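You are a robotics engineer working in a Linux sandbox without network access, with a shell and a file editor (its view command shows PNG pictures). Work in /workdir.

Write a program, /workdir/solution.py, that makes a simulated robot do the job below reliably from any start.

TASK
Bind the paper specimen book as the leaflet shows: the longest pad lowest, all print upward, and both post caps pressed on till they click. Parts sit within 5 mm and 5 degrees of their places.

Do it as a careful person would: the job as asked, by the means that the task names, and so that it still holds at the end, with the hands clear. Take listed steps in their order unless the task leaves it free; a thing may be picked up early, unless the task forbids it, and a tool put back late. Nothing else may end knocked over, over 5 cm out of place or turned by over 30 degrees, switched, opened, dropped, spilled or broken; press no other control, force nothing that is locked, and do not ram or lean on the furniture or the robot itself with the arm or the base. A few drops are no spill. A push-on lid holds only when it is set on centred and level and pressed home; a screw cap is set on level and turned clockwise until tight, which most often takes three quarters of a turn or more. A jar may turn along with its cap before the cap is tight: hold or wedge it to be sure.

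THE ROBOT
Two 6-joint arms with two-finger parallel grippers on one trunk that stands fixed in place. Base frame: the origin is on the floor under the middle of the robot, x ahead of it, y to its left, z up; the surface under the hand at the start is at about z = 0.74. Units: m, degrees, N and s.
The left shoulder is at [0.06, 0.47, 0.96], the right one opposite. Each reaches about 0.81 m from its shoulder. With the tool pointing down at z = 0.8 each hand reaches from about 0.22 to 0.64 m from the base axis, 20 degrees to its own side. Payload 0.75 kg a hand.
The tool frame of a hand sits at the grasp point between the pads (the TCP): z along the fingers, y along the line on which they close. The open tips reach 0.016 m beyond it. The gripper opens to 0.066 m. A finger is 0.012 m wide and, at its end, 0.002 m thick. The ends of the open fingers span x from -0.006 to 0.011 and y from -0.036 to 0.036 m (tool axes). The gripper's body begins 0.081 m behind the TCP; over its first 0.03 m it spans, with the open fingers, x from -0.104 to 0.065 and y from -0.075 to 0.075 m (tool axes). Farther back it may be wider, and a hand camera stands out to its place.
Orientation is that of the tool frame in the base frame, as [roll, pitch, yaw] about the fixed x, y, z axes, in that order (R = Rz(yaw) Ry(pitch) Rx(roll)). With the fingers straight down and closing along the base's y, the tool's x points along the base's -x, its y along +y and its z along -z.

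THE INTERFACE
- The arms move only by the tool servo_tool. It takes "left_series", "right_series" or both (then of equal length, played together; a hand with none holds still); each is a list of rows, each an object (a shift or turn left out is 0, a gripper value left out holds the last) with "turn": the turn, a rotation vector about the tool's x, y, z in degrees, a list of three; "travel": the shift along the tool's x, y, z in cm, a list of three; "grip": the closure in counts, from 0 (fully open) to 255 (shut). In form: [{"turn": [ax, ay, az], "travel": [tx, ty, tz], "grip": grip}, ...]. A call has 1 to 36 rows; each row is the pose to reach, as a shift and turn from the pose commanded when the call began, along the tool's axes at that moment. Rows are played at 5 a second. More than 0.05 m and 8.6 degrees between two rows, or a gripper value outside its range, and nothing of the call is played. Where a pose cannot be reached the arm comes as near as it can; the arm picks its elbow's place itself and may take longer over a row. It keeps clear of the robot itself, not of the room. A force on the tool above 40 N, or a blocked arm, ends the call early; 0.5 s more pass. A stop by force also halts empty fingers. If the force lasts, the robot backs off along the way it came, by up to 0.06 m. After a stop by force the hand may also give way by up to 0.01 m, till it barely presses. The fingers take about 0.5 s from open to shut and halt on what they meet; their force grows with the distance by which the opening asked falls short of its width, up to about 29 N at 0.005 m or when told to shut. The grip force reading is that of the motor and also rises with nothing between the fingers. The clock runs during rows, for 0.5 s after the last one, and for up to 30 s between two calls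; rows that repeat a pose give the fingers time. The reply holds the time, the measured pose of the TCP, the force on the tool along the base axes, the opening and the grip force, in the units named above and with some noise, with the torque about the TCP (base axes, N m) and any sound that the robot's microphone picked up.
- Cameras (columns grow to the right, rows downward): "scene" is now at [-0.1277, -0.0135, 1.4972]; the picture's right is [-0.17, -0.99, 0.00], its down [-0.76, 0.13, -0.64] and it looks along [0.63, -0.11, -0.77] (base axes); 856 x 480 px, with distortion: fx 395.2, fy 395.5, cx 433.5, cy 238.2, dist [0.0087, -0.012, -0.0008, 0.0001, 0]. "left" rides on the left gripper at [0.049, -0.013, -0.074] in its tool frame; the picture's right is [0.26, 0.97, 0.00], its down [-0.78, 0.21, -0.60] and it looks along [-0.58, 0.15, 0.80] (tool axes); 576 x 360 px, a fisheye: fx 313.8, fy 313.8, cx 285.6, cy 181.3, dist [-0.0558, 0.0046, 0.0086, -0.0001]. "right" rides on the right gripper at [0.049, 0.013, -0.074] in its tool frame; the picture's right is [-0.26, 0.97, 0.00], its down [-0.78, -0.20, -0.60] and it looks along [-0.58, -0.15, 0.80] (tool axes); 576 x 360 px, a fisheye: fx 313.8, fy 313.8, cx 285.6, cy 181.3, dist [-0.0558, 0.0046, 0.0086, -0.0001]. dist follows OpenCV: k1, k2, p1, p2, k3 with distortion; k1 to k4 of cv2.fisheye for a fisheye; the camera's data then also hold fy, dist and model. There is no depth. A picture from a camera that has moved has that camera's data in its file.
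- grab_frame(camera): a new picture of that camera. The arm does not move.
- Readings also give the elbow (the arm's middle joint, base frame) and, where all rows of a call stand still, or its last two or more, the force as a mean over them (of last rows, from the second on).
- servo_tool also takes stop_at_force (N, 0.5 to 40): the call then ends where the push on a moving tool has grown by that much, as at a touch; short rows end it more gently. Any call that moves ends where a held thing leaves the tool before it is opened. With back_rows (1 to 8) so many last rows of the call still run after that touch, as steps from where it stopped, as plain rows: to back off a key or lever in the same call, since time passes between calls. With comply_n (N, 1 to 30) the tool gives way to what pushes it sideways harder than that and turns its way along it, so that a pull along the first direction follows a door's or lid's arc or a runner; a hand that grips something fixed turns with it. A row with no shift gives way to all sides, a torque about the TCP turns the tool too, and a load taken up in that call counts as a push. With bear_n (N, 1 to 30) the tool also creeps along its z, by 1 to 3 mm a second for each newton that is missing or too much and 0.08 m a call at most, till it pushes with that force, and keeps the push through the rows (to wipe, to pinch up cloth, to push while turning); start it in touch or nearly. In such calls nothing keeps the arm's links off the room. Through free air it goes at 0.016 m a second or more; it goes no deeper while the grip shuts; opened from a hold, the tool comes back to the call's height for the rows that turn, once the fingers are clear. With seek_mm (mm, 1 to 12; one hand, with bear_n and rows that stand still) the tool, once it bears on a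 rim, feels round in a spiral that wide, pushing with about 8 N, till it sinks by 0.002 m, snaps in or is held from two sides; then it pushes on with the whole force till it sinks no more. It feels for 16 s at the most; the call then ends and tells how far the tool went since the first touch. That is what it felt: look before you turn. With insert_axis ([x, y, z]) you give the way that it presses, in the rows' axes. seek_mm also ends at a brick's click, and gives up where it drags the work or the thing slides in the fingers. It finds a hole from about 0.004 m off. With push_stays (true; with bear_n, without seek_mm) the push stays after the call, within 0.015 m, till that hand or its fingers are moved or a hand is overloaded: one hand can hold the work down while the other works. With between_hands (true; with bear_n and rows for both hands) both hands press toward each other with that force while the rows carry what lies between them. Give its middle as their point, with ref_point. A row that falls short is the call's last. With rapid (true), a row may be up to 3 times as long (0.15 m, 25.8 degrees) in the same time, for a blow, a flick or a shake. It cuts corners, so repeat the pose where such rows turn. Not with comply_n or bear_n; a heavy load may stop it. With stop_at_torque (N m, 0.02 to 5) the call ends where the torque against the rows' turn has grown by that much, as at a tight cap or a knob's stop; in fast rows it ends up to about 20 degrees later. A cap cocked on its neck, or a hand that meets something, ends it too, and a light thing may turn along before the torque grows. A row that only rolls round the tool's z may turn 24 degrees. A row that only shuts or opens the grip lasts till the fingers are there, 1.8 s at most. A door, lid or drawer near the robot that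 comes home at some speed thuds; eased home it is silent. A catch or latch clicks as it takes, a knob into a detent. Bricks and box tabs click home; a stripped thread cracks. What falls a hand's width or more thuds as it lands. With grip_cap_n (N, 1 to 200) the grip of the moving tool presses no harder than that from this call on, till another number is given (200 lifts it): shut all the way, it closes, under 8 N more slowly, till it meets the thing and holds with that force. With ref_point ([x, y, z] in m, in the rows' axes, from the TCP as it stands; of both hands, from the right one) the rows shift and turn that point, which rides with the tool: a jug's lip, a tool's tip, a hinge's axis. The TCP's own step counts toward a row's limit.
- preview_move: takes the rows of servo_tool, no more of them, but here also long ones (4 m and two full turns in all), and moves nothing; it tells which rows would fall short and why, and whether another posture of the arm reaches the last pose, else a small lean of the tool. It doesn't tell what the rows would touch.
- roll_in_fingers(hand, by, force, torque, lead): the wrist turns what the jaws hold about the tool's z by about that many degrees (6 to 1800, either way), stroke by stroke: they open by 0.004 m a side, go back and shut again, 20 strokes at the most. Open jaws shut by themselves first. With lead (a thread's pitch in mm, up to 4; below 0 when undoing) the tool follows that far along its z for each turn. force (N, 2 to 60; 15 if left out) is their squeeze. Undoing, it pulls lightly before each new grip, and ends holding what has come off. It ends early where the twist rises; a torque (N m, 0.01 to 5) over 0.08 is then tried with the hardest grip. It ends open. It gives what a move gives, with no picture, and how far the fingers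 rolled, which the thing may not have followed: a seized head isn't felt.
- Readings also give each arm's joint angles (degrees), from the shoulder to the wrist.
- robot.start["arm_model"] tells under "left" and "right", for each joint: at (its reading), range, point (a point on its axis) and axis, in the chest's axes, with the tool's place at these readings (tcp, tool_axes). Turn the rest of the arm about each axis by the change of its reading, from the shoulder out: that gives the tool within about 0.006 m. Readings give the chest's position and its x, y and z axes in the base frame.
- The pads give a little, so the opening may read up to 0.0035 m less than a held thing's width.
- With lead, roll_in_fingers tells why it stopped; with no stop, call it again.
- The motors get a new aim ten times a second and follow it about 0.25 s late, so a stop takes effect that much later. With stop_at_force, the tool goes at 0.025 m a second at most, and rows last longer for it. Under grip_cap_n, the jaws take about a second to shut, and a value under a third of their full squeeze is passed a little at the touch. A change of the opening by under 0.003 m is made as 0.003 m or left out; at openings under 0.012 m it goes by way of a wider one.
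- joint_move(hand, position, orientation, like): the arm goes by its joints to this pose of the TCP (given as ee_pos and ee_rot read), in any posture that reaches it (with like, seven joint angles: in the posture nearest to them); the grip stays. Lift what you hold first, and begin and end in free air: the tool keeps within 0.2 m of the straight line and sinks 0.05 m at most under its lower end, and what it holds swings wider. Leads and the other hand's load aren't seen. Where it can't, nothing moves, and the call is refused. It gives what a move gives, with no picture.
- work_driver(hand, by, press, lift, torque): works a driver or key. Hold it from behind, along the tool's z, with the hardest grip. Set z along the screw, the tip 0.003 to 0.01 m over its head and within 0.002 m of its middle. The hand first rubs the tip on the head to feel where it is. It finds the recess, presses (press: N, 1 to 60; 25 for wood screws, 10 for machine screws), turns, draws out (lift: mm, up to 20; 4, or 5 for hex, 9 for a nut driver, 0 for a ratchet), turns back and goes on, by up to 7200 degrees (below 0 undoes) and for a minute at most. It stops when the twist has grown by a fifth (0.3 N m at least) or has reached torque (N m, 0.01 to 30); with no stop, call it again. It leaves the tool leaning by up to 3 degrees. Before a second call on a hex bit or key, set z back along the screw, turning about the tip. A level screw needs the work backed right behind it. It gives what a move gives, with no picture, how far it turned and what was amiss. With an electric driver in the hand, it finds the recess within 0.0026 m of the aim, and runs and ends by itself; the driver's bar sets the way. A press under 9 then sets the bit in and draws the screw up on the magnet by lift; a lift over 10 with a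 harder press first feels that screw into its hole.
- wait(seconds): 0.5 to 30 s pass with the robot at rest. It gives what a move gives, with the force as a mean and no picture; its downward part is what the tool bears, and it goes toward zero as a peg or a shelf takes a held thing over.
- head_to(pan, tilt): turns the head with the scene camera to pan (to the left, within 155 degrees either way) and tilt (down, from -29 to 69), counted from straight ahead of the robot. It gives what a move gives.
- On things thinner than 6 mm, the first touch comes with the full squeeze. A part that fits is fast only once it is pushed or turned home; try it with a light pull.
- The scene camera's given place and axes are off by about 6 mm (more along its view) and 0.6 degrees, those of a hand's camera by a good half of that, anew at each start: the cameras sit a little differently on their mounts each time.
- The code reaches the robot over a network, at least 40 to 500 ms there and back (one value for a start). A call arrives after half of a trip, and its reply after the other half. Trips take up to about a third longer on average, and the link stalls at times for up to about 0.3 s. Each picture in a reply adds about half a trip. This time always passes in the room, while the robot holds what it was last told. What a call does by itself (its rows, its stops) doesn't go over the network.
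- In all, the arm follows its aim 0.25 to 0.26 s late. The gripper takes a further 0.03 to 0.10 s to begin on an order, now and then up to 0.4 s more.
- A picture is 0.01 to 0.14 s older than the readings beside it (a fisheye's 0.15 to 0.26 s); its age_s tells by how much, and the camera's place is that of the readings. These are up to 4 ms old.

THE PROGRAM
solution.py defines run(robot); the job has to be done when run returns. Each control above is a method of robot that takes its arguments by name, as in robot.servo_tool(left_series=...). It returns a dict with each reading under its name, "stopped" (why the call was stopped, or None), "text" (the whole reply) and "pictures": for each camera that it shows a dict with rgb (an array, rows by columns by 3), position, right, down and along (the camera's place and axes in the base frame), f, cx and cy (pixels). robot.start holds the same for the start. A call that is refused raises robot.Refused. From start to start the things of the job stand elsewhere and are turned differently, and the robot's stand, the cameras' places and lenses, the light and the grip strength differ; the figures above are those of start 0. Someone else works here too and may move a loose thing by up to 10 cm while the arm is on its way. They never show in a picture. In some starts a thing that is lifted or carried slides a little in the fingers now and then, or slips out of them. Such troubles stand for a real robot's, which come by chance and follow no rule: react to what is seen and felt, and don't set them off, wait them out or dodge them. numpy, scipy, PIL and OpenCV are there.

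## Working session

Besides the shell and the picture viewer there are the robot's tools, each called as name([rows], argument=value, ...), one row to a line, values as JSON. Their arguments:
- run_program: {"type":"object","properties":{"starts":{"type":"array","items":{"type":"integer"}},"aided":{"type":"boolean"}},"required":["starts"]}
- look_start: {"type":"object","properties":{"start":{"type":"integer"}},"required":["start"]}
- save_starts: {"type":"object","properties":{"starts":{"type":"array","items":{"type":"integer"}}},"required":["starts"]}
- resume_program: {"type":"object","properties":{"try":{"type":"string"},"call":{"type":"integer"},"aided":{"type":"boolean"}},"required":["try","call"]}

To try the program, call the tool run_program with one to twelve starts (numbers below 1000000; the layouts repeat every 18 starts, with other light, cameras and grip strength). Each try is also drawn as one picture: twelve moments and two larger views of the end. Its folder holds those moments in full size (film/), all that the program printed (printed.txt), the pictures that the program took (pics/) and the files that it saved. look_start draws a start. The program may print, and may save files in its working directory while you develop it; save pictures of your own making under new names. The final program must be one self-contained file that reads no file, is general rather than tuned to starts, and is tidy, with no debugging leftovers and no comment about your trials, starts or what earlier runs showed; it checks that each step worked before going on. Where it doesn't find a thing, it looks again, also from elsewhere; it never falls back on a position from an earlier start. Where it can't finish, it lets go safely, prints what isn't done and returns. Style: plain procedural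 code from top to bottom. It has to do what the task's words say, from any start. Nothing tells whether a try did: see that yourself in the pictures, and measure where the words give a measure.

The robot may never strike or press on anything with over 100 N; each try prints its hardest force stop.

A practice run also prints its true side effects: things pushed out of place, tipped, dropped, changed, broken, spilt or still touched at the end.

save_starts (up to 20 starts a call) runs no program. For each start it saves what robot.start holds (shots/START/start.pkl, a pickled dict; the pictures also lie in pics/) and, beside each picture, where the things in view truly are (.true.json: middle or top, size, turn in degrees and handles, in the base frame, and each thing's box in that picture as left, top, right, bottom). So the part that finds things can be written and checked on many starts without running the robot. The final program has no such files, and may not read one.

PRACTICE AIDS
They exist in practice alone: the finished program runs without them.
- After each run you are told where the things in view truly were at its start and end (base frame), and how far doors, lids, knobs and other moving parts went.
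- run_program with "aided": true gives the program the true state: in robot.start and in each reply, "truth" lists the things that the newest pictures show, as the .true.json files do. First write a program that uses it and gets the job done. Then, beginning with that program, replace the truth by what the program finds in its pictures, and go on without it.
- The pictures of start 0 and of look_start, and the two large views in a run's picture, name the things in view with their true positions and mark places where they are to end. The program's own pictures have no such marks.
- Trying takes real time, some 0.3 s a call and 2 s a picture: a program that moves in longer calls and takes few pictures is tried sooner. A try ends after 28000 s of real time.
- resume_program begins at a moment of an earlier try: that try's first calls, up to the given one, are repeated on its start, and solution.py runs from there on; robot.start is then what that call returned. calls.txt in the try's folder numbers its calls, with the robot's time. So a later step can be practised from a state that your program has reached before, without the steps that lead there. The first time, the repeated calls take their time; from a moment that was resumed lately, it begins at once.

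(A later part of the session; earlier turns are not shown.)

```bash
cd /workdir && cat src/p2.py
```

```text
# ---------------------------------------------------------------- pictures

def project(picture, points):
    """Pixels of points given in the camera's frame."""
    x, y, z = np.moveaxis(points, -1, 0)
    k = picture["dist"]
    if picture["model"] == "fisheye":
        r = np.hypot(x, y) + 1e-12
        angle = np.arctan2(r, z)
        bent = angle * np.polyval([k[3], k[2], k[1], k[0], 1], np.minimum(angle, 1.5) ** 2)
        u, v = x * bent / r, y * bent / r
    else:
        a, b = x / np.maximum(z, 1e-3), y / np.maximum(z, 1e-3)
        r2 = np.minimum(a * a + b * b, 3)
        scale = np.polyval([k[4], k[1], k[0], 1], r2)
        u = a * scale + 2 * k[2] * a * b + k[3] * (r2 + 2 * a * a)
        v = b * scale + 2 * k[3] * a * b + k[2] * (r2 + 2 * b * b)
    return np.stack([picture["f"] * u + picture["cx"], picture["fy"] * v + picture["cy"]], -1)


def sample(image, pixels):
    """Image values at a list or a table of pixels; zero outside of the image."""
    table = np.clip(pixels, -9, 3000).astype(np.float32).reshape(-1, pixels.shape[-2], 2)
    values = cv2.remap(image, table[..., 0], table[..., 1], cv2.INTER_LINEAR)
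    return values.reshape(pixels.shape[:-1] + image.shape[2:])


def blurred(image):
    return {step: cv2.GaussianBlur(image, (0, 0), max(step, 0.6)) for step in SEARCH_STEPS}


def colour_distance(view, colours, shade):
    """How unlike a shade these colours are; brightness and saturation count for little."""
    expected = np.minimum(view.table + np.float32(shade), 255) - view.table
    seen = colours - view.table
    hue, seen_hue = expected - expected.mean(), seen - seen.mean(-1, keepdims=True)
    saturation = np.clip(seen_hue @ hue / (hue @ hue + 1e-6), 0.7, 1.2)
    return np.hypot(norm(seen_hue - saturation[..., None] * hue, axis=-1),
                    0.3 * (seen.mean(-1) - expected.mean()))


def hidden(job, x, eye, points, seen=None, margin=1.5 * MM):
    """Which points lie behind some part other than the one that is seen."""
    covered = np.zeros(len(points), bool)
    for part in job.parts + [job.rest]:
        if part.known and part is not seen:
            back = inv(where(part, x))
            start = apply(back, eye)
            ray = apply(back, points) - start + 1e-12
            grow = np.array([margin, margin, -0.8 * MM])
            ends = (np.array([part.low - grow, part.high + grow])[:, None] - start) / ray
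            enter, leave = ends.min(0).max(1), ends.max(0).min(1)
            covered |= (enter < leave) & (enter < 1) & (leave > 0)
    return covered


def finger_corners(opening, sign, back):
    """Corners of a finger's cross-sections at these distances from its tip (tool frame)."""
    return np.array([(x, sign * (opening / 2 + y), TIP_Z - b) for b in back
                     for x in (-0.5 * MM - 0.17 * b, 10.3 * MM + 0.25 * b)
                     for y in (0, 2 * MM + 0.4 * b)])


def new_view(job, picture, camera):
    """Prepare a picture: where it is clear of the fingers, and the colour of the table in it."""
    rgb = picture["rgb"].astype(np.float32)
    view = Record(picture=picture, camera=camera, clear=np.ones(rgb.shape[:2], np.float32),
                  scaled=blurred(rgb),
                  unprinted=blurred(cv2.morphologyEx(rgb, cv2.MORPH_CLOSE, np.ones((7, 7)))))
    view.rgb = view.scaled[0.5]
    eye, arm = where(camera, job.x), camera.parent
    for sign in (-1, 1) if arm else ():
        corners = finger_corners(arm.opening, sign, np.arange(0, 0.121, 0.01))
        pixels = project(picture, apply(inv(eye) @ where(arm, job.x), corners))
        outline = cv2.convexHull(pixels.round().astype(np.int32))
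        cv2.fillConvexPoly(view.clear, outline, 0)
        cv2.polylines(view.clear, [outline], True, 0, 4)
    spots = lattice(np.arange(0.25, 0.65, 0.01), np.arange(-0.5, 0.5, 0.01), [TABLE])
    spots = spots[on_map(job.table, spots) if job.table is not None else abs(spots[:, 1]) < 0.3]
    pixels = project(picture, apply(inv(eye), spots))
    shown = (sample(view.clear, pixels) > 0.99) & ~hidden(job, job.x, eye[:3, 3], spots)
    colours = sample(view.rgb, pixels)[shown]
    colours = colours[colours.min(1) > 70]
    view.table = np.median(colours if len(colours) > 10 else rgb.reshape(-1, 3), 0)
    return view


# ---------------------------------------------------------------- matching edges

SIDE, END, HOLE, FOOT, POST = range(5)
SEARCH_STEPS = (4, 2, 1, 0.5)
STEPS_ACROSS = np.arange(-24, 25)


def edge(kind, points, along, outward, radius=0.0, slack=0.0):
    """An edge of a model. With a radius it is one flank of a rod; slack is its inaccuracy."""
    count = len(points)
    return dict(point=np.array(points, float), along=np.ones((count, 3)) * along,
                outward=np.ones((count, 3)) * outward, kind=np.full(count, kind),
                radius=np.full(count, radius), slack=np.full(count, slack))


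def ring(kind, centre, radius, count, sense=1, slack=0.0):
    radial = spin_about(2, np.arange(count) * 2 * np.pi / count)[:, :, 0]
    return edge(kind, centre + radius * radial, np.cross((0, 0, 1), radial), sense * radial,
                slack=slack)


def new_rim(edges):
    rim = Record(**{key: np.concatenate([e[key] for e in edges]) for key in edges[0]})
    rim.group = np.repeat(np.arange(len(edges)), [len(e["kind"]) for e in edges])
    return rim


def layer_rim(part, posts):
    """The edges of a layer's top, those of its foot in the same order, and its holes or posts."""
    tail, top = part.high[0], part.high[2]
    across = np.arange(-25, 26, 2.5) * MM
    lengthwise = -LEAD + 2 * MM + (tail + LEAD - 4 * MM) * np.linspace(
        0, 1, 12 if part.kind == "bar" else 44) ** (1 if part.kind == "bar" else 1.6)
    edges = []
    for height, end, side, slack in ((top, END, SIDE, 0), (0, FOOT, FOOT, 0.1 * MM)):
        for sign, x in ((-1, -LEAD), (1, tail)):
            edges += [edge(end, lattice([x], across, [height]), (0, 1, 0), (sign, 0, 0), 0, slack),
                      edge(side, lattice(lengthwise, [sign * WIDTH / 2], [height]), (1, 0, 0),
                           (0, sign, 0), 0, slack)]
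    for y in (-HOLE_Y, HOLE_Y):
        if posts:
            axis = lattice([0], [y], np.arange(top + 3 * MM, 0.064 - part.seat, 0.002))
            edges += [edge(POST, axis, (0, 0, flank), 0, POST_RADIUS) for flank in (-1, 1)]
        elif not part.bound:
            edges.append(ring(HOLE, np.array([0, y, top]), HOLE_RADIUS, 16, -1))
    return new_rim(edges)


def cap_rim():
    return new_rim([ring(SIDE, np.array([0, 0, CAP_WALL]), CAP_RADIUS, 48, slack=0.3 * MM),
                    ring(FOOT, np.zeros(3), CAP_RADIUS, 48, slack=0.3 * MM)])


def finger_rim():
    """The outline of the open fingertips."""
    edges = []
    for sign in (-1, 1):
        tip = np.array([0, sign * FULL_OPENING / 2, TIP_Z])
        back = np.arange(1.5, 9)[:, None] * MM
        far, near = np.array([-0.17, 0, -1]), np.array([0.25, sign * 0.27, -1])
        edges += [edge(SIDE, tip + (-0.4 * MM, 0, 0) + back * far, far, (0, -sign, 0)),
                  edge(SIDE, tip + (10.3 * MM, 0, 0) + back * near, near, (1, 0, 0)),
                  edge(SIDE, tip + lattice(np.arange(2, 9) * MM, [0], [0]), (1, 0, 0),
                       (0, -sign, 0))]
    return new_rim(edges)


def predict_edges(view, x, body):
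    """Pixels of a body's edge points, the normals there, and the shift along them per motion."""
    eye, T, rim = where(view.camera, x), where(body, x), body.rim
    points, along = apply(T, rim.point), rim.along @ T[:3, :3].T
    flank = np.cross(along, points - eye[:3, 3])
    flank /= norm(flank, axis=1, keepdims=True)
    outward = np.where(rim.radius[:, None] > 0, flank, rim.outward @ T[:3, :3].T)
    points = points + rim.radius[:, None] * outward
    local = apply(inv(eye), points)
    pixels = project(view.picture, local)
    slope = np.stack([project(view.picture, local + 1e-6 * axis) - pixels
                      for axis in eye[:3, :3]], -1) / 1e-6
    tangent = np.einsum("nij,nj->ni", slope, along)
    normal = tangent[:, ::-1] * [1, -1] / (norm(tangent, axis=1, keepdims=True) + 1e-12)
    normal *= np.sign(np.einsum("ni,nij,nj->n", normal, slope, outward))[:, None]
    pull = np.einsum("ni,nij->nj", normal, slope)
    wall = -pull @ T[:3, 2] * np.ptp(rim.point[rim.kind != POST, 2]) * (body.kind != "fingers")
    return Record(points=points, pixels=pixels, normal=normal, gain=(pull * outward).sum(1),
                  wall=wall, merged=wall * ((wall > 0) & (wall <= 3) & (rim.kind <= END)),
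                  jacobian=np.hstack([pull, np.cross(points, pull)]))


def visible_edges(job, view, x, body, guess):
    """Which edge points the picture should show."""
    near = guess.pixels[:, None] + np.arange(-3, 4)[:, None] * guess.normal[:, None]
    if body.kind == "fingers":
        return np.ones(len(near), bool)
    kind = body.rim.kind
    return ((sample(view.clear, near) > 0.99).all(1) & (guess.gain * MM > 0.4)
            & ((kind != FOOT) | (guess.wall > 3)) & ((kind != HOLE) | (guess.gain * MM > 1.2))
            & ~hidden(job, x, where(view.camera, x)[:3, 3], guess.points, body))


def rim_colours(job, view, x, part):
    """The colour of a layer's top next to each point of its rim."""
    spots = lattice(np.linspace(part.low[0] + 3 * MM, part.high[0] - 3 * MM, 30),
                    np.linspace(-25 * MM, 25 * MM, 9), [part.high[2]])
    eye, points = where(view.camera, x), apply(where(part, x), spots)
    pixels = project(view.picture, apply(inv(eye), points))
    colours = sample(view.rgb, pixels)
    own = colour_distance(view, colours, part.shade)
    fits = ((own < 24) & (own < colour_distance(view, colours, (0, 0, 0)))
            & (sample(view.clear, pixels) > 0.99) & ~hidden(job, x, eye[:3, 3], points, part))
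    if fits.any():
        fits &= norm(colours - np.median(colours[fits], 0), axis=1) < 60
    weights = (1 + ((part.rim.point[:, None] - spots) ** 2).sum(2) / 0.015 ** 2) ** -3 * fits
    usual = np.minimum(view.table + part.shade, 255)
    return (weights @ colours + 1e-9 * usual) / (weights.sum(1, keepdims=True) + 1e-9)


def unlike(colours, top):
    """How far colours differ from that of a layer's top in hue, and in hue and brightness."""
    light, top_light = colours.mean(-1, keepdims=True) + 1, top.mean(-1, keepdims=True) + 1
    hue = norm(colours / light - top / top_light, axis=-1)
    return hue / 0.16, np.hypot(hue / 0.12, np.log(light / top_light)[..., 0] / 0.18)


def edge_evidence(job, view, x, body, guess, step):
    """Across each predicted edge point: how the colour changes, and how like that edge it is.

    A wall that is too thin to be made out shows mostly by its foot.
    """
    across = step * STEPS_ACROSS + 0.6 * guess.merged[:, None]
    pixels = guess.pixels[:, None] + across[..., None] * guess.normal[:, None]
    profile, kind = sample(view.scaled[step], pixels), body.rim.kind[:, None]
    if body.kind == "pad":
        tail = (body.rim.kind == END) & (body.rim.point[:, 0] > 0)
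        profile[tail] = sample(view.unprinted[step], pixels[tail])
    inner, outer = np.roll(profile, 3, 1), np.roll(profile, -3, 1)
    change = norm(np.roll(profile, -1, 1) - np.roll(profile, 1, 1), axis=2)
    if body.kind == "fingers":
        like = np.clip(3 - 4 * inner.max(2) / view.table.max(), 0, 1) * (
            outer.max(2) > inner.max(2))
    elif body.kind == "cap":
        like = np.ones_like(change)
    else:
        top = rim_colours(job, view, x, body)[:, None]
        (inner_hue, inner_all), (outer_hue, outer_all) = unlike(inner, top), unlike(outer, top)
        like = np.exp(-inner_all ** 2) * (outer_all > inner_all + 0.05)
        like *= np.exp(-outer_hue ** 2 * ((guess.wall[:, None] > 4 * step + 1) & (kind <= END)))
        like = np.where(kind == FOOT, np.exp(-inner_hue ** 2) * (0.9 - 0.4 * np.exp(
            -outer_hue ** 2)), like)
        like = np.where(kind == POST, 0.7, like)
    if body.kind != "fingers":
        clear = sample(view.clear, pixels) > 0.99
        like = like * np.roll(clear, 3, 1) * np.roll(clear, -3, 1)
    like[:, np.abs(STEPS_ACROSS) > 20] = 0
    return change, like * change ** 2 / (change ** 2 + 9 ** 2)


def best_motion(rng, jacobian, evidence, doubt, mean):
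    """The motion of a body that brings most edge points on to evidence, by guided sampling."""
    evidence = cv2.GaussianBlur(np.float32(evidence), (5, 1), 0.9)
    rows, firmness = np.arange(len(evidence)), inv(doubt)
    scatter = inv(firmness + jacobian.T @ jacobian / len(rows) / 7 ** 2)
    centre = np.zeros(6)
    for _ in range(6):
        tries = centre + rng.standard_normal((500, 6)) @ np.linalg.cholesky(scatter).T
        tries[0] = centre
        columns = np.clip((tries @ jacobian.T).round(), -24, 24).astype(int) + 24
        surprise = np.einsum("ni,ij,nj->n", tries - mean, firmness, tries - mean)
        best = tries[np.argsort(0.4 * surprise - evidence[rows, columns].sum(1))[:30]]
        centre, scatter = best[0], 0.1 * scatter + np.cov(best.T)
    return centre


def fit_body(job, view, body):
    """Fit the belief to a body's edges, coarse to fine, without changing it yet."""
    x, prior, rim = job.x.copy(), inv(job.P), body.rim
    motion = sensitivity(body, x) - sensitivity(view.camera, x)
    doubt = motion @ job.P @ motion.T + 1e-12 * np.eye(6)
    guess = predict_edges(view, x, body)
    pull = guess.jacobian[visible_edges(job, view, x, body, guess)]
    blur = np.sqrt(np.einsum("ni,ij,nj->n", pull, doubt, pull).mean())
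    for step in [s for s in SEARCH_STEPS if s <= 1 or 2.5 * s < blur] + [0.5]:
        asked = visible_edges(job, view, x, body, guess)
        if asked.sum() < 8:
            return None
        change, evidence = edge_evidence(job, view, x, body, guess, step)
        shift = guess.jacobian / step @ best_motion(
            job.rng, guess.jacobian[asked] / step, evidence[asked], doubt, motion @ (job.x - x))
        score = (evidence * (change >= np.roll(change, 1, 1)) * (change >= np.roll(change, -1, 1))
                 * np.exp(-((STEPS_ACROSS - shift[:, None]) / 3) ** 2))
        best, good = np.clip(score.argmax(1), 2, 46), asked & (score.max(1) > 0.08)
        peak = np.take_along_axis(change, best[:, None] + np.arange(-2, 3), 1)
        peak = np.maximum(peak - 0.5 * peak[:, 2:3], 0) + 1e-9
        offset = step * (STEPS_ACROSS[best] + peak @ np.arange(-2, 3) / peak.sum(1))
        pixels = guess.pixels + offset[:, None] * guess.normal
        sigma = 0.6 * step + rim.slack * guess.gain + 0.25 * guess.merged + 0.3 * (rim.kind == POST)
        trust = good / (1 + np.bincount(rim.group, good)[rim.group] / 5) / sigma ** 2
        stray = offset - step * shift
        for _ in range(3):
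            error = ((pixels - guess.pixels) * guess.normal).sum(1)
            weighted = guess.jacobian.T * trust / (1 + (stray / (3 * sigma)) ** 2) ** 2
            information = prior + motion.T @ (weighted @ guess.jacobian) @ motion
            x = x + np.linalg.solve(information, prior @ (job.x - x) + motion.T @ weighted @ error)
            guess = predict_edges(view, x, body)
            stray = ((pixels - guess.pixels) * guess.normal).sum(1)
    good &= np.abs(stray) < 0.7 + 1.5 * sigma
    return Record(body=body, x=x, information=information, asked=asked, pixels=pixels,
                  stray=stray, good=good)


def support(fit, *kinds):
    """The share of these edges that was found, by top or foot; nan if too little is in view."""
    foot = fit.body.rim.kind == FOOT
    asked, good = (flags | np.roll(flags & foot, -foot.sum()) for flags in (fit.asked, fit.good))
    asked &= np.isin(fit.body.rim.kind, kinds)
    return good[asked].mean() if asked.sum() >= 8 else np.nan


def match_body(job, view, body):
    """Update the belief from a body's edges. Returns the fit, or None if they aren't there."""
    if edges_in_view(job, view, body) < 12:
        return None
    fit = fit_body(job, view, body)
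    if fit is None or not support(fit, SIDE, END, POST) > 0.5 or support(fit, SIDE) < 0.5:
        return None
    if support(fit, END) < 0.3 and not support(fit, HOLE, POST) > 0.5:
        return None
    if (fit.x - job.x) @ np.linalg.solve(job.P, fit.x - job.x) > 40:
        return None
    job.x, job.P = fit.x, inv(fit.information)
    job.P = (job.P + job.P.T) / 2
    return fit


def edges_in_view(job, view, body):
    return visible_edges(job, view, job.x, body, predict_edges(view, job.x, body)).sum()
```

```bash
cd /workdir && cat src/p3.py src/p4.py
```

```text
# ---------------------------------------------------------------- surveying the table

CELL, MAP_CORNER, MAP_SHAPE = 2.5 * MM, np.array([0.0, -0.8]), (360, 640)
MAP = MAP_CORNER + CELL * np.moveaxis(np.indices(MAP_SHAPE), 0, -1)
STAND_FRONT, STAND_TOP = 0.175, 0.855
LEAFLET_WIDTH, LEAFLET_HEIGHT, LEAFLET_SLOPE = 0.42, 0.265, 2.0
# The cover may lie on its rest or on the table, and the bar's direction is hard to see.
LOOSER = {"cover": (1.3, 1.3, 30, 5, 5, 1.5), "bar": (1, 1, 1, 1, 1, 2.5)}


def on_map(grid, points):
    cell = np.clip((points[..., :2] - MAP_CORNER) / CELL + 0.5, 0, np.array(MAP_SHAPE) - 1)
    return grid[cell[..., 0].astype(int), cell[..., 1].astype(int)]


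def lying(plans, height=TABLE):
    """Poses from an array of (x, y, yaw)."""
    poses = np.zeros(plans.shape[:-1] + (4, 4))
    poses[..., :3, :3] = spin_about(2, plans[..., 2])
    poses[..., :2, 3], poses[..., 2:, 3] = plans[..., :2], (height, 1)
    return poses


def outline(low, high, count=12):
    """Points round a rectangle."""
    xs, ys = np.linspace(low[0], high[0], count), np.linspace(low[1], high[1], count // 2)
    return np.r_[lattice(xs, [low[1], high[1]], [0]), lattice([low[0], high[0]], ys, [0])]


def footprint(part, margin, counts=(12, 5)):
    return lattice(np.linspace(part.low[0] - margin, part.high[0] + margin, counts[0]),
                   np.linspace(part.low[1] - margin, part.high[1] + margin, counts[1]), [0])


def sort_colours(view):
    """Mark in a view the bare table, what is bright, and each layer's colour."""
    distances = {layer[0]: colour_distance(view, view.rgb, layer[4]) for layer in LAYERS}
    table = colour_distance(view, view.rgb, (0, 0, 0))
    nearest = np.minimum(table, np.min(list(distances.values()), 0))
    view.bare = (table <= nearest) & (table < 14)
    view.marks = {name: (d < np.minimum(table, 26)) & (d < nearest + 6)
                  for name, d in distances.items()}
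    lighter = view.rgb - view.table
    view.bright = (lighter.min(2) > 18) & (np.ptp(lighter, axis=2) < 35)


def from_above(job, view, height, *images):
    """Lay these images out on the map, as if all that they show were at this height."""
    eye = where(view.camera, job.x)
    pixels = project(view.picture, apply(inv(eye), np.dstack([MAP, np.full(MAP_SHAPE, height)])))
    over_stand = eye[0, 3] + (MAP[..., 0] - eye[0, 3]) * (eye[2, 3] - STAND_TOP) / (
        eye[2, 3] - height)
    shown = (MAP[..., 0] > STAND_FRONT) & ((over_stand > STAND_FRONT) | (eye[0, 3] > STAND_FRONT))
    return [sample(image * view.clear, pixels) * shown for image in images]


def best_place(rng, seeds, yaws, *terms):
    """The (x, y, yaw) at which each set of points gathers the most from its map, and that sum."""
    if not len(seeds):
        return None, 0.0
    seeds = rng.permutation(seeds)[:300, :2]
    plans = np.c_[np.repeat(seeds, len(yaws), 0), np.tile(yaws, len(seeds))]
    for scale in (1, 0.6, 0.3, 0.15, 0):
        score = sum(on_map(gain, apply(lying(plans), points)).mean(1) for gain, points in terms)
        leaders = plans[np.argsort(-score)[:8]]
        plans = np.repeat(leaders, 60, 0) + scale * rng.normal(0, (0.008, 0.008, 0.07), (480, 3))
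        plans[::60] = leaders
    return leaders[0], score.max()


def leaflet_heights(job, points):
    local = apply(inv(job.leaflet), points)
    rise = np.clip(local[..., 0] * LEAFLET_SLOPE, 0, LEAFLET_HEIGHT)
    return TABLE + rise * (np.abs(local[..., 1]) < LEAFLET_WIDTH / 2 + 0.01)


def locate_leaflet(job, view):
    """The pose of the middle of the leaflet's foot, with x pointing behind it, or None."""
    bright, bare = from_above(job, view, TABLE, view.bright, view.bare)
    seeds = MAP[(bright > 0.5) & (np.roll(bare, 4, 0) > 0.5) & (MAP[..., 0] > 0.5)]
    across = np.linspace(-0.5, 0.5, 40) * (LEAFLET_WIDTH - 0.01)
    around = np.r_[lattice([-0.003, -0.012], across, [0]),
                   lattice([0.003, 0.006], np.array([-0.52, 0.52]) * LEAFLET_WIDTH, [0])]
    plan, score = best_place(
        job.rng, seeds, np.arange(-30, 31, 3) * DEG, (0.5 * bare - bright, around),
        (np.maximum(bright, 0.6 - bare), lattice([0.003, 0.012, 0.02], across, [0])))
    return lying(plan) if score > 0.9 else None


def end_likeness(view, eye, part, T):
    """How much the picture looks as if the part's holes, or its posts, were where T puts them."""
    grey = view.rgb.mean(2)
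    size = 2 * int(8 * MM * view.picture["f"] / norm(eye[:3, 3] - T[:3, 3])) + 3
    detail = np.abs(grey - cv2.medianBlur(np.uint8(grey), size))

    def seen(*axes):
        return sample(detail, project(view.picture, apply(inv(eye) @ T, lattice(*axes))))

    near = np.arange(-3, 3.1, 1.5) * MM
    if part.kind == "board":
        return max(seen([dx], [dy - HOLE_Y, dy + HOLE_Y], np.arange(10, 66, 4) * MM).mean()
                   for dx in 2 * near for dy in 2 * near)
    holes = sum(seen(near, near + sign * HOLE_Y, [part.high[2]]).max() for sign in (-1, 1))
    return holes / 2 - 2 * seen(2 * near, 2 * near, [part.high[2]]).mean()


def end_for_end(part):
    return flat(part.low[0] + part.high[0], 0, 0, np.pi)


def locate(job, view, part, level):
    """The pose of a part that lies at this level, from its colour and shape, or None."""
    own, bare, shown = from_above(job, view, level + part.high[2], view.marks.get(
        part.name, view.bright), view.bare & ~view.bright, True)
    eye, half = where(view.camera, job.x), (part.high - part.low) / 2
    seeds = np.c_[MAP[own > 0.5], np.full((own > 0.5).sum(), TABLE)]
    seeds = seeds[leaflet_heights(job, seeds + (0.01, 0, 0)) <= TABLE]
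    if not part.bound:
        seeds = seeds[~hidden(job, job.x, eye[:3, 3], seeds, part, 5 * MM)]
    if part.kind == "cap":
        plan, score = best_place(job.rng, seeds, [0], (own, ring(SIDE, 0, 2.5 * MM, 8)["point"]),
                                 (1.5 * bare - 1, ring(SIDE, 0, 18 * MM, 24)["point"]))
    else:
        inside = np.concatenate([outline(-half - d * MM, half + d * MM) for d in (0, -8)])
        outside = np.concatenate([outline(-half - d * MM, half + d * MM) for d in (4, 9)])
        plan, score = best_place(job.rng, seeds, np.arange(0, 180, 10) * DEG,
                                 (own - bare + 0.5 * (1 - shown), inside),
                                 (0.5 * bare - own + 0.3 * (1 - shown), outside))
    if score < 0.82:
        return None
    T = lying(plan, level) @ pose((-(part.low[0] + part.high[0]) / 2, 0, 0))
    return max(T, T @ end_for_end(part), key=lambda way: end_likeness(view, eye, part, way))


def seen_at(job, view, part, T):
    """Take a part to lie where a view shows it, so that it shares the error of that camera."""
    assume(job, part, T, LYING * LOOSER.get(part.kind, 1))
    ray = T[:3, 3] - where(view.camera, job.x)[:3, 3]
    motion = sensitivity(view.camera, job.x)
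    shift = motion[:3] + np.cross(motion[3:].T, T[:3, 3]).T
    link = np.eye(len(job.x))
    link[part.slot[:3]] += T[:3, :3].T @ (shift - np.outer(ray, shift[2]) / ray[2])
    job.P = link @ job.P @ link.T


def bare_table(job, view):
    """The map of the largest even stretch of the table's colour."""
    change = cv2.morphologyEx(view.scaled[1], cv2.MORPH_GRADIENT, np.ones((3, 3))).max(2)
    bare = from_above(job, view, TABLE, view.bare & (change < 12))[0] > 0.9
    _, labels, sizes, _ = cv2.connectedComponentsWithStats(np.uint8(bare), connectivity=4)
    return labels == 1 + sizes[1:, cv2.CC_STAT_AREA].argmax()


def take_picture(job, camera):
    arm = camera.parent
    name = arm.name if arm else "scene"
    picture = job.robot.grab_frame(camera=name)["pictures"][name]
    if arm:
        note_pose(job, arm, picture_pose(picture) @ inv(camera.anchor))
    else:
        camera.anchor = picture_pose(picture)
    return new_view(job, picture, camera)


def agrees(part, found, believed):
    """The found pose, turned end for end if that is nearer, and whether it is as believed."""
    if part.kind == "cap":
        return found, norm((found - believed)[:2, 3]) < 10 * MM
    if (inv(believed) @ found)[0, 0] < 0:
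        found = found @ end_for_end(part)
    middle = (part.low + part.high) / 2
    turn = abs(yaw_of(inv(believed) @ found)) * part.high[0]
    return found, max(norm((apply(found, middle) - apply(believed, middle))[:2]), turn) < 10 * MM


def find_book(job, view):
    """Find the board, or what is bound so far by its topmost long layer."""
    layer = [part for part in job.parts if part.bound and part.kind not in ("bar", "cap")][-1]
    found, believed = locate(job, view, layer, TABLE + layer.seat), where(layer, job.x)
    if found is None:
        return
    aligned, same = agrees(layer, found, believed)
    if not (same and job.board.known):
        found = found if layer is job.board else aligned
        seen_at(job, view, job.board, raised(found, -layer.seat))
        job.board.tries.clear()


def find_parts(job, view, parts):
    """Find these loose parts. One that doesn't show is still taken to be where it was."""
    eye = where(view.camera, job.x)[:3, 3]
    earlier = {part: where(part, job.x) for part in parts if part.known}
    for part in parts:
        part.known = False
    for part, T in earlier.items():
        if hidden(job, job.x, eye, apply(raised(T, part.high[2]), footprint(part, 0))).mean() > 0.3:
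            part.known = True
    for part in [part for part in parts if not part.known]:
        found = locate(job, view, part, TABLE + (part.kind == "cover") * REST_HEIGHT / 2)
        if found is not None:
            if part in earlier and agrees(part, found, earlier[part])[1]:
                found = earlier[part]
            else:
                part.tries.clear()
            seen_at(job, view, part, found)
    for part in earlier:
        part.known = True


def survey(job):
    """Look over the table with the head camera."""
    view = take_picture(job, job.head)
    sort_colours(view)
    leaflet = locate_leaflet(job, view)
    job.leaflet, job.table = job.leaflet if leaflet is None else leaflet, bare_table(job, view)
    if job.leaflet is None:
        raise Setback("the leaflet is not to be seen")
    find_book(job, view)
    find_parts(job, view, [part for part in job.parts if not part.bound])


def look(job, arm, *wanted):
    """Match what a hand's camera shows. Raises if a wanted part is not where it was."""
    view = take_picture(job, arm.camera)
    if arm.grip == 0:
        match_body(job, view, arm.fingers)
    others = {part: edges_in_view(job, view, part) * (1 + 3 * (part is job.top))
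              for part in job.parts if part.known and part not in wanted and part.kind != "cap"}
    others = [part for part in sorted(others, key=others.get, reverse=True) if others[part] > 40]
    fits = {part: match_body(job, view, part) for part in list(wanted) + others[:4]}
    for part in wanted:
        if fits[part] is None:
            if part.bound:
                loosen(job, job.board, spread([5, 5, 0], [0, 0, 4]))
            else:
                loosen(job, part, spread(4, 5))
            fits[part] = match_body(job, view, part)
        if fits[part] is None:
            raise Setback(f"the {part.name} is not where it was")
    return {part: fit for part, fit in fits.items() if fit}


# ---------------------------------------------------------------- moving the arms

JOINT_LOW = np.array([-170, -60, 14, -170, 5, -173]) * DEG
JOINT_HIGH = np.array([170, 80.5, 160, 170, 124, 173]) * DEG
FINGERTIPS = np.array([TIP_X, 0, TIP_Z])


def readings_for(job, arm, T):
    """The joint readings at which the tool truly is at T, or at each of an array of poses."""
    own = job.x[arm.slot]
    q = joints_for(arm, T @ inv(nudge(own[9:])))
    return q - joint_errors(q, own)


def leeway(q):
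    """Degrees that the joints keep from their limits; the shoulder's count double."""
    return (np.minimum(q - JOINT_LOW, JOINT_HIGH - q) * (1, 2, 1, 1, 1, 1)).min(-1) / DEG


def joint_aims(arm, q, way):
    """The aims that overcome weight and friction, for joints that go this way or stay (0)."""
    radius = wrist_radius(q)
    weight = np.array([0, -2.91 * radius, -0.32, 0, 0, 0])
    friction = np.array([0.17, 0.3 + 1.85 * radius, 0.44, 0.1, 0.2, 0.3])
    return q + (weight + way * friction) * DEG + (arm.lag * [1 - way, 1 + way]).sum(0) / 2


def take_reply(job, arm, reply):
    note_pose(job, arm, read_pose(reply, arm.name))
    arm.opening, arm.reply, arm.parked = reply[arm.name + "_opening"], reply, False
    job.clicks += any(word in str(reply.get("heard")) for word in ("snap", "click"))


def send(job, arm, aims, **options):
    """Play these aims as rows, split up to keep within the limits on rows and calls."""
    poses, last = [], arm.aim
    for aim in aims:
        step = as_six(inv(last) @ aim)
        count = int(max(norm(step[:3]) / 0.045, norm(step[3:]) / (8 * DEG))) + 1
        poses += [last @ nudge(step * (k + 1) / count) for k in range(count)]
        last = aim
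    while poses:
        rows = []
        for aim in poses[:36]:
            step = as_six(inv(arm.aim) @ aim)
            if norm(step[3:]) > 150 * DEG:
                break
            rows.append({"travel": (100 * step[:3]).tolist(), "turn": (step[3:] / DEG).tolist(),
                         "grip": arm.grip})
        take_reply(job, arm, job.robot.servo_tool(**{arm.name + "_series": rows}, **options))
        arm.aim, poses = poses[len(rows) - 1], poses[len(rows):]
        if arm.reply["stopped"] or "bear_n" in options:
            arm.aim = forward(arm, arm.q)
        if arm.reply["stopped"]:
            raise Setback(f"the {arm.name} arm was stopped: {arm.reply['stopped']}")


def reset_aim(job, arm):
    """Make sure of the aim from which the rows count, by a move in the joints."""
    angles = Rotation.from_matrix(arm.aim[:3, :3]).as_euler("xyz", degrees=True)
    take_reply(job, arm, job.robot.joint_move(
        hand=arm.name, position=arm.aim[:3, 3].tolist(), orientation=angles.tolist()))


def line(arm, start, end, step):
    """Poses along a straight line, turning the way that the wrist's range allows."""
    first, last = joints_for(arm, start), joints_for(arm, end)
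    turn = np.abs(last - first)[3:].max() + abs(last[0] - first[0])
    count = int(max(norm(end[:3, 3] - start[:3, 3]) / step, turn / (7.5 * DEG))) + 1
    return [pose(start[:3, 3] + share * (end[:3, 3] - start[:3, 3]),
                 forward(arm, first + share * (last - first))[:3, :3])
            for share in np.arange(1, count + 1) / count]


def follow(job, arm, readings):
    """Lead the joints through these readings and come to rest at the last."""
    if leeway(readings[-1]) < -2:
        raise Setback(f"the {arm.name} arm does not reach that far")
    aims, reached = [], arm.q
    for q in readings:
        turns = np.abs(q - reached) > np.array([0.15, 0.15, 0.15, 0.3, 0.2, 0.5]) * DEG
        arm.way = np.where(turns, np.sign(q - reached), arm.way)
        reached = np.where(turns, q, reached)
        aims.append(forward(arm, joint_aims(arm, q, arm.way)))
    send(job, arm, aims + aims[-1:] * 2)


def move(job, arm, T, step=0.015):
    follow(job, arm, readings_for(job, arm, np.array(line(arm, where(arm, job.x), T, step))))


def shoulder_turn(arm, point, drop):
    """The turn of the joints by which the shoulder alone lowers a point."""
    return np.eye(6)[1] * drop / norm(point[:2] - arm.shoulder[:2])


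def come_down(job, arm, T):
    """Stop just above T, each joint turning steadily one way, and learn how the joints lag."""
    end, top = (readings_for(job, arm, raised(T, height)) - shoulder_turn(arm, T[:3, 3], 5 * MM)
                for height in (0, 5 * MM))
    top -= np.where([0, 1, 1, 0, 1, 0], np.sign(end - top), 1) * DEG
    follow(job, arm, [top, top] + list(np.linspace(top, end, 7)))
    arm.lag += 0.4 * np.clip(end - arm.q, -0.6 * DEG, 0.6 * DEG) * [arm.way < 0, arm.way > 0]


def inch(job, arm, turn, extra=0.0):
    """Turn some joints a little, while friction holds the others."""
    q, arm.way = arm.q, np.zeros(6)
    still, going = joint_aims(arm, q, arm.way), joint_aims(arm, q + turn, np.sign(turn)) + extra
    aims = [still + share * (going - still) for share in (0.5, 0.7, 0.85, 1, 1)]
    send(job, arm, [forward(arm, aim) for aim in aims + [joint_aims(arm, q + turn, arm.way)]])


def dip(job, arm, spot, height):
    """Bring a spot of the tool to this height by the shoulder alone, or gently as near as it goes."""
    for _ in range(2):
        now = apply(where(arm, job.x), spot)
        if abs(now[2] - height) > 0.8 * MM:
            turn = shoulder_turn(arm, now, now[2] - height)
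            inch(job, arm, turn, 0.08 * DEG * np.sign(turn))


def land(job, arm, T, spot, within, beyond=0.0):
    """From just above, bring a spot of the tool to where it is at T, and on beyond that.

    Azimuth and wrist correct the place, and the shoulder alone makes the last of the way.
    """
    goal, extra, joints = apply(T, spot), np.zeros((2, 6)), np.eye(6)[[0, 4, 1]]
    for _ in range(8):
        q, now = arm.q, apply(where(arm, job.x), spot)
        J = np.array([apply(forward(arm, q + 1e-6 * axis) - forward(arm, q), spot) / 1e-6
                      for axis in joints]).T
        turns = np.linalg.solve(J, goal - now)[:2]
        errors = np.abs(turns) * norm(J[:, :2], axis=0)
        if norm(errors) < within:
            break
        turn = (turns * (errors > 0.6 * within)) @ joints[:2]
        ways = np.array([turn < 0, turn > 0])
        inch(job, arm, turn, (extra * ways).sum(0) - 0.04 * DEG * np.sign(turn) * joints[0])
        stuck = np.abs(arm.q - q) < 0.3 * np.abs(turn)
        extra += ways * (0.5 * (q + turn - arm.q) + 0.04 * DEG * np.sign(turn) * stuck)
    dip(job, arm, spot, goal[2] - beyond)


def set_opening(job, arm, opening):
    arm.grip = int(round(255 * (1 - opening / FULL_OPENING)))
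    send(job, arm, [arm.aim] * 5)
```

```bash
cd /workdir && cat src/p5.py
```

```text
# ---------------------------------------------------------------- planning

HOVER = 0.075
FINGER_POINTS = np.concatenate([finger_corners(FULL_OPENING, sign, np.r_[0, 1, 2, 4, 6, 8] * 0.01)
                                for sign in (-1, 1)])
BODY_POINTS = np.r_[lattice(np.linspace(-0.045, 0.065, 5), np.linspace(-0.075, 0.075, 7), [-0.081]),
                    lattice([-0.104, -0.075], np.linspace(-0.05, 0.05, 5), [-0.095])]


def obstacles(job, left_out=(), as_bound=()):
    """Maps of the heights that the fingers, and the body of the hand, have to keep above."""
    cells = np.dstack([MAP, np.full(MAP_SHAPE, TABLE)])
    heights = leaflet_heights(job, cells)
    parts = [part for part in job.parts + [job.rest] if part.known and part not in left_out]
    boxes = [(raised(where(job.board, job.x), part.seat) if part in as_bound
              else where(part, job.x), part.low, part.high) for part in parts]
    if job.board in parts:
        posts = np.array([POST_RADIUS, HOLE_Y + POST_RADIUS, POST_TOP])
        boxes.append((where(job.board, job.x), -posts, posts))
    for T, low, high in boxes:
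        local = apply(inv(T), cells)[..., :2]
        inside = ((local > low[:2]) & (local < high[:2])).all(-1)
        heights[inside] = np.maximum(heights[inside], T[2, 3] + high[2])
    near, far = (cv2.dilate(heights, cv2.getStructuringElement(cv2.MORPH_ELLIPSE, (size, size)))
                 for size in (5, 13))
    near[near <= TABLE], far = 0, far + 0.01
    near[MAP[..., 0] < STAND_FRONT] = far[MAP[..., 0] < STAND_FRONT] = STAND_TOP
    return Record(fingers=near, body=far)


def clear_of(heights, poses, points, margin=0.0):
    points = apply(poses, points)
    return (points[..., 2] > on_map(heights, points) + margin).all(1)


def ease(job, arm, tools, heights, rise=HOVER):
    """The joints' leeway at these tool poses and above them; zero where the hand has no room."""
    room = np.maximum(0, np.minimum(leeway(readings_for(job, arm, tools)),
                                    leeway(readings_for(job, arm, raised(tools, rise)))))
    for grid, points in ((heights.body, BODY_POINTS), (heights.fingers, FINGER_POINTS)):
        room[room > 0] *= clear_of(grid, tools[room > 0], points)
    return room


def new_grip(part, use, along, turn=0, pitch=0):
    """A place for the fingertips on a part: astride it, or on top of it to drag it."""
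    height = {"cap": 3 * MM, "bar": 1.5 * MM, "pad": 1.5 * MM}.get(part.kind, -2 * MM)
    if use == "drag":
        height = part.high[2]
    tool = pose((along, 0, height + 5.5 * MM * abs(np.sin(pitch * DEG))),
                pointing_down(turn * DEG, pitch * DEG)) @ pose(-FINGERTIPS)
    off_middle = abs(along - (part.low[0] + part.high[0]) / 2)
    return Record(use=use, tool=tool, turn=turn * DEG, key=(use, along, turn, pitch),
                  width=(part.high - part.low)[int(turn % 180 == 0)],
                  cost=abs(pitch + 5) / 25 + 30 * off_middle + 4 * (use == "drag"))


def grips_for(part, use):
    """All grips by which a part can be bound, carried or dragged."""
    middle, length = (part.low[0] + part.high[0]) / 2, part.high[0] - part.low[0]
    if use == "bind":
        if part.kind in ("cap", "bar"):
            return [new_grip(part, use, 0, turn)
                    for turn in range(0, 360, 30 if part.kind == "cap" else 180)]
        return [new_grip(part, use, 4 * MM + 0.1 * max(0, length - 0.1))]
    if use == "drag":
        return [new_grip(part, use, middle, turn, pitch) for turn in range(0, 360, 30)
                for pitch in (-35, -20, 20, 35) if part.kind not in ("cap", "cover")]
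    turns = range(0, 360, {"cap": 30, "bar": 90}.get(part.kind, 180))
    shifts = [0] if length < 0.05 else [0, -0.2 * length, 0.2 * length]
    return [new_grip(part, use, middle + shift, turn, pitch) for shift in shifts for turn in turns
            for pitch in (0, -18, 18, -35, 35)
            if part.kind != "board" or (shift >= 0 and pitch * np.cos(turn * DEG) <= 0)]


def binding_ease(job, arm, boards, heights):
    """How freely an arm can work at the posts, for each of these poses of the board."""
    corners = [pose((x, y, z), pointing_down(0)) @ pose(-FINGERTIPS)
               for x, y, z in ((0.02, 0, 0.004), (0, -HOLE_Y, 0.06), (0, HOLE_Y, 0.06))]
    return np.min([ease(job, arm, boards @ tool, heights, 0.095 - tool[2, 3] + TIP_Z)
                   for tool in corners], 0)


def binders(job):
    """The arms that can work at the posts where the board now lies."""
    heights = obstacles(job, job.parts + [job.rest])
    return [arm for arm in job.arms
            if binding_ease(job, arm, where(job.board, job.x)[None], heights)[0] > 10]


def strain(room):
    return 12 / np.maximum(room, 1e-3)


def usable_grips(job, part, use, arms, heights):
    """The arms and grips that get at a part where it lies, each with its cost."""
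    grips, found = grips_for(part, use), []
    tools = where(part, job.x) @ np.array([grip.tool for grip in grips]).reshape(-1, 4, 4)
    for arm in arms:
        for grip, room in zip(grips, ease(job, arm, tools, heights)):
            failures = part.tries[arm.name, grip.key]
            if room > 3 and failures < 3:
                found.append((grip.cost + strain(room) + 2 * failures, arm, grip))
    return sorted(found, key=lambda option: option[0])


def work_left(job, part, places, heights):
    """A cost for what is still to do before a part can be bound from each of these places."""
    def best(use, arms):
        return np.max([ease(job, arm, places @ grip.tool, heights)
                       for arm in arms for grip in grips_for(part, use)
                       if use == "bind" or grip.key[2] % 90 == 0], 0)

    if part is job.board:
        arms = job.arms
        ready = np.max([binding_ease(job, arm, places, heights) for arm in arms], 0) - 14
    else:
        arms = binders(job)
        ready = best("bind", arms) - 7
    middles = apply(places, [(part.low + part.high) / 2])[:, 0]
    distance = np.min([norm(middles - arm.shoulder, axis=1) for arm in job.arms], 0)
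    return np.min([strain(ready) * (1 + 3 * (part is job.board)),
                   10 + strain(best("carry", arms) - 7),
                   20 + strain(best("carry", job.arms) - 7), 40 * distance + 10], 0)


def free_places(job, part, heights, margin):
    """A sample of poses in which a part would lie on bare table, with a margin round it."""
    local = apply(inv(where(part, job.x)), np.dstack([MAP, np.full(MAP_SHAPE, TABLE)]))[..., :2]
    own = ((local > part.low[:2] - 0.015) & (local < part.high[:2] + 0.015)).all(-1)
    free = (job.table | own) & (heights.fingers == 0)
    places = lying(job.rng.uniform((0.24, -0.45, -np.pi), (0.62, 0.45, np.pi), (150000, 3)))
    for counts in ((2, 2), (4, 3), (18, 7)):
        places = places[on_map(free, apply(places, footprint(part, margin, counts))).all(1)]
    return places[:3000]


def drag_places(job, part, heights):
    """A sample of poses to which a part can be slid in a straight line."""
    shifts = lying(job.rng.uniform((-0.1, -0.1, 0), (0.1, 0.1, 0), (600, 3)), 0)
    now = where(part, job.x)
    for share in np.linspace(0.3, 1, 8):
        points = apply(now, footprint(part, 2 * MM, (18, 7))) + share * shifts[:, None, :3, 3]
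        shifts = shifts[((on_map(heights.fingers, points) == 0) & (points[..., 0] > 0.23)).all(1)]
    return shifts @ now


def going_with(job, part):
    """What does not count as an obstacle when this part is taken."""
    if part.bound:
        return [other for other in job.parts if other.bound]
    return [part]


def plan_shift(job, part, aside=False):
    """The cost, arm, grip and place of the move that brings a part nearest to being bound.

    A part that is put aside keeps out of the middle, where things go from arm to arm.
    """
    heights, now, plans = obstacles(job, going_with(job, part)), where(part, job.x), []
    for use, margin, penalty in (("carry", 0.015, 0), ("carry", 0.004, 2), ("drag", 0, 0)):
        options = usable_grips(job, part, use, job.arms, heights)
        if not options or any(plan[0] < 4 + penalty for plan in plans):
            continue
        places = (drag_places(job, part, heights) if use == "drag"
                  else free_places(job, part, heights, margin))
        if len(places):
            way = apply(places - now, footprint(part, 0, (2, 2)))
            left = work_left(job, part, places, heights) + 5 * norm(way, axis=2).max(1) + penalty
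            off_middle = np.abs(apply(places, footprint(part, 0, (5, 2)))[..., 1]).min(1)
            left += aside * 150 * np.maximum(0, 0.16 - off_middle)
            for cost, arm, grip in options[:24]:
                total = cost + left + strain(ease(job, arm, places @ grip.tool, heights) - 3)
                plans.append((total.min(), arm, grip, places[total.argmin()]))
    return min([plan for plan in plans if plan[0] < 100], key=lambda plan: plan[0], default=None)


def plan_step(job):
    """The next thing to do: a part, an arm, a grip, and a place for it unless it is bound."""
    loose = [part for part in job.parts if not part.bound and part.known]
    part = loose[0] if binders(job) else job.board
    for later in loose[1:] if part is not job.board else ():
        in_turn = obstacles(job, [later], job.parts[:job.parts.index(later)])
        if not usable_grips(job, later, "carry", job.arms, in_turn) and (
                usable_grips(job, later, "carry", job.arms, obstacles(job, [later]))):
            plan = plan_shift(job, later, aside=True)
            if plan:
                return (later,) + plan[1:]
    heights = obstacles(job, going_with(job, part))
    if part is not job.board:
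        for _, arm, grip in usable_grips(job, part, "bind", binders(job), heights):
            return part, arm, grip, None
    plan = plan_shift(job, part)
    if plan and work_left(job, part, plan[3][None], heights)[0] < max(
            9, work_left(job, part, where(part, job.x)[None], heights)[0] - 1):
        return (part,) + plan[1:]
    target = (where(part, job.x)[:3, 3] + (0.35, 0, TABLE)) / 2 if plan is None else (0.35, 0, 0)
    for other in sorted(loose, key=lambda other: norm(where(other, job.x)[:3, 3] - target)):
        clearing = other is not part and other.kind != "cover" and plan_shift(job, other, True)
        if clearing and norm(clearing[3][:3, 3] - where(other, job.x)[:3, 3]) > 0.08:
            return (other,) + clearing[1:]
    raise Setback(f"no arm gets at the {part.name}")


def lifted(job, arm, T, level):
    """T, raised towards this level as far as the arm reaches."""
    options = np.array([raised(T, h) for h in np.linspace(0, max(0, level - T[2, 3]), 12)])
    return options[np.flatnonzero(np.r_[True, leeway(readings_for(job, arm, options[1:])) > 1])[-1]]


def plan_route(job, arm, goal):
    """The lowest clear way up, across and down, turning nearer to the shoulder if need be."""
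    start, heights, points = where(arm, job.x), obstacles(job, [arm.held]), FINGER_POINTS
    if arm.held:
        points = np.r_[points, apply(inv(start) @ where(arm.held, job.x), footprint(arm.held, 0))]
    for level in np.arange(0.845, 1.0, 0.025):
        first, last = lifted(job, arm, start, level), lifted(job, arm, goal, level)
        ends = joints_for(arm, np.array([first, last]))
        azimuth = ends[:, 0].mean()
        for radius in (0, 0.48, 0.4, 0.32):
            spot = np.r_[arm.shoulder[:2] + radius * spin_about(2, azimuth)[:2, 0], level]
            turning = [pose(spot, pointing_down(azimuth - spin)) for spin in ends[:, 5] if radius]
            stops = [first] + turning + [last]
            way = np.concatenate([line(arm, a, b, 0.03 if arm.held else 0.04)
                                  for a, b in zip(stops, stops[1:])])
            if (clear_of(heights.body, way, points, 0.012).all()
                    and clear_of(heights.body, way, BODY_POINTS, 0.01).all()
                    and leeway(readings_for(job, arm, way)).min() > -1):
                return np.concatenate([line(arm, start, first, 0.015), way,
                                       line(arm, last, goal, 0.02)])
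    raise Setback(f"the {arm.name} arm has no clear way")


def travel(job, arm, goal):
    follow(job, arm, readings_for(job, arm, plan_route(job, arm, goal)))
```

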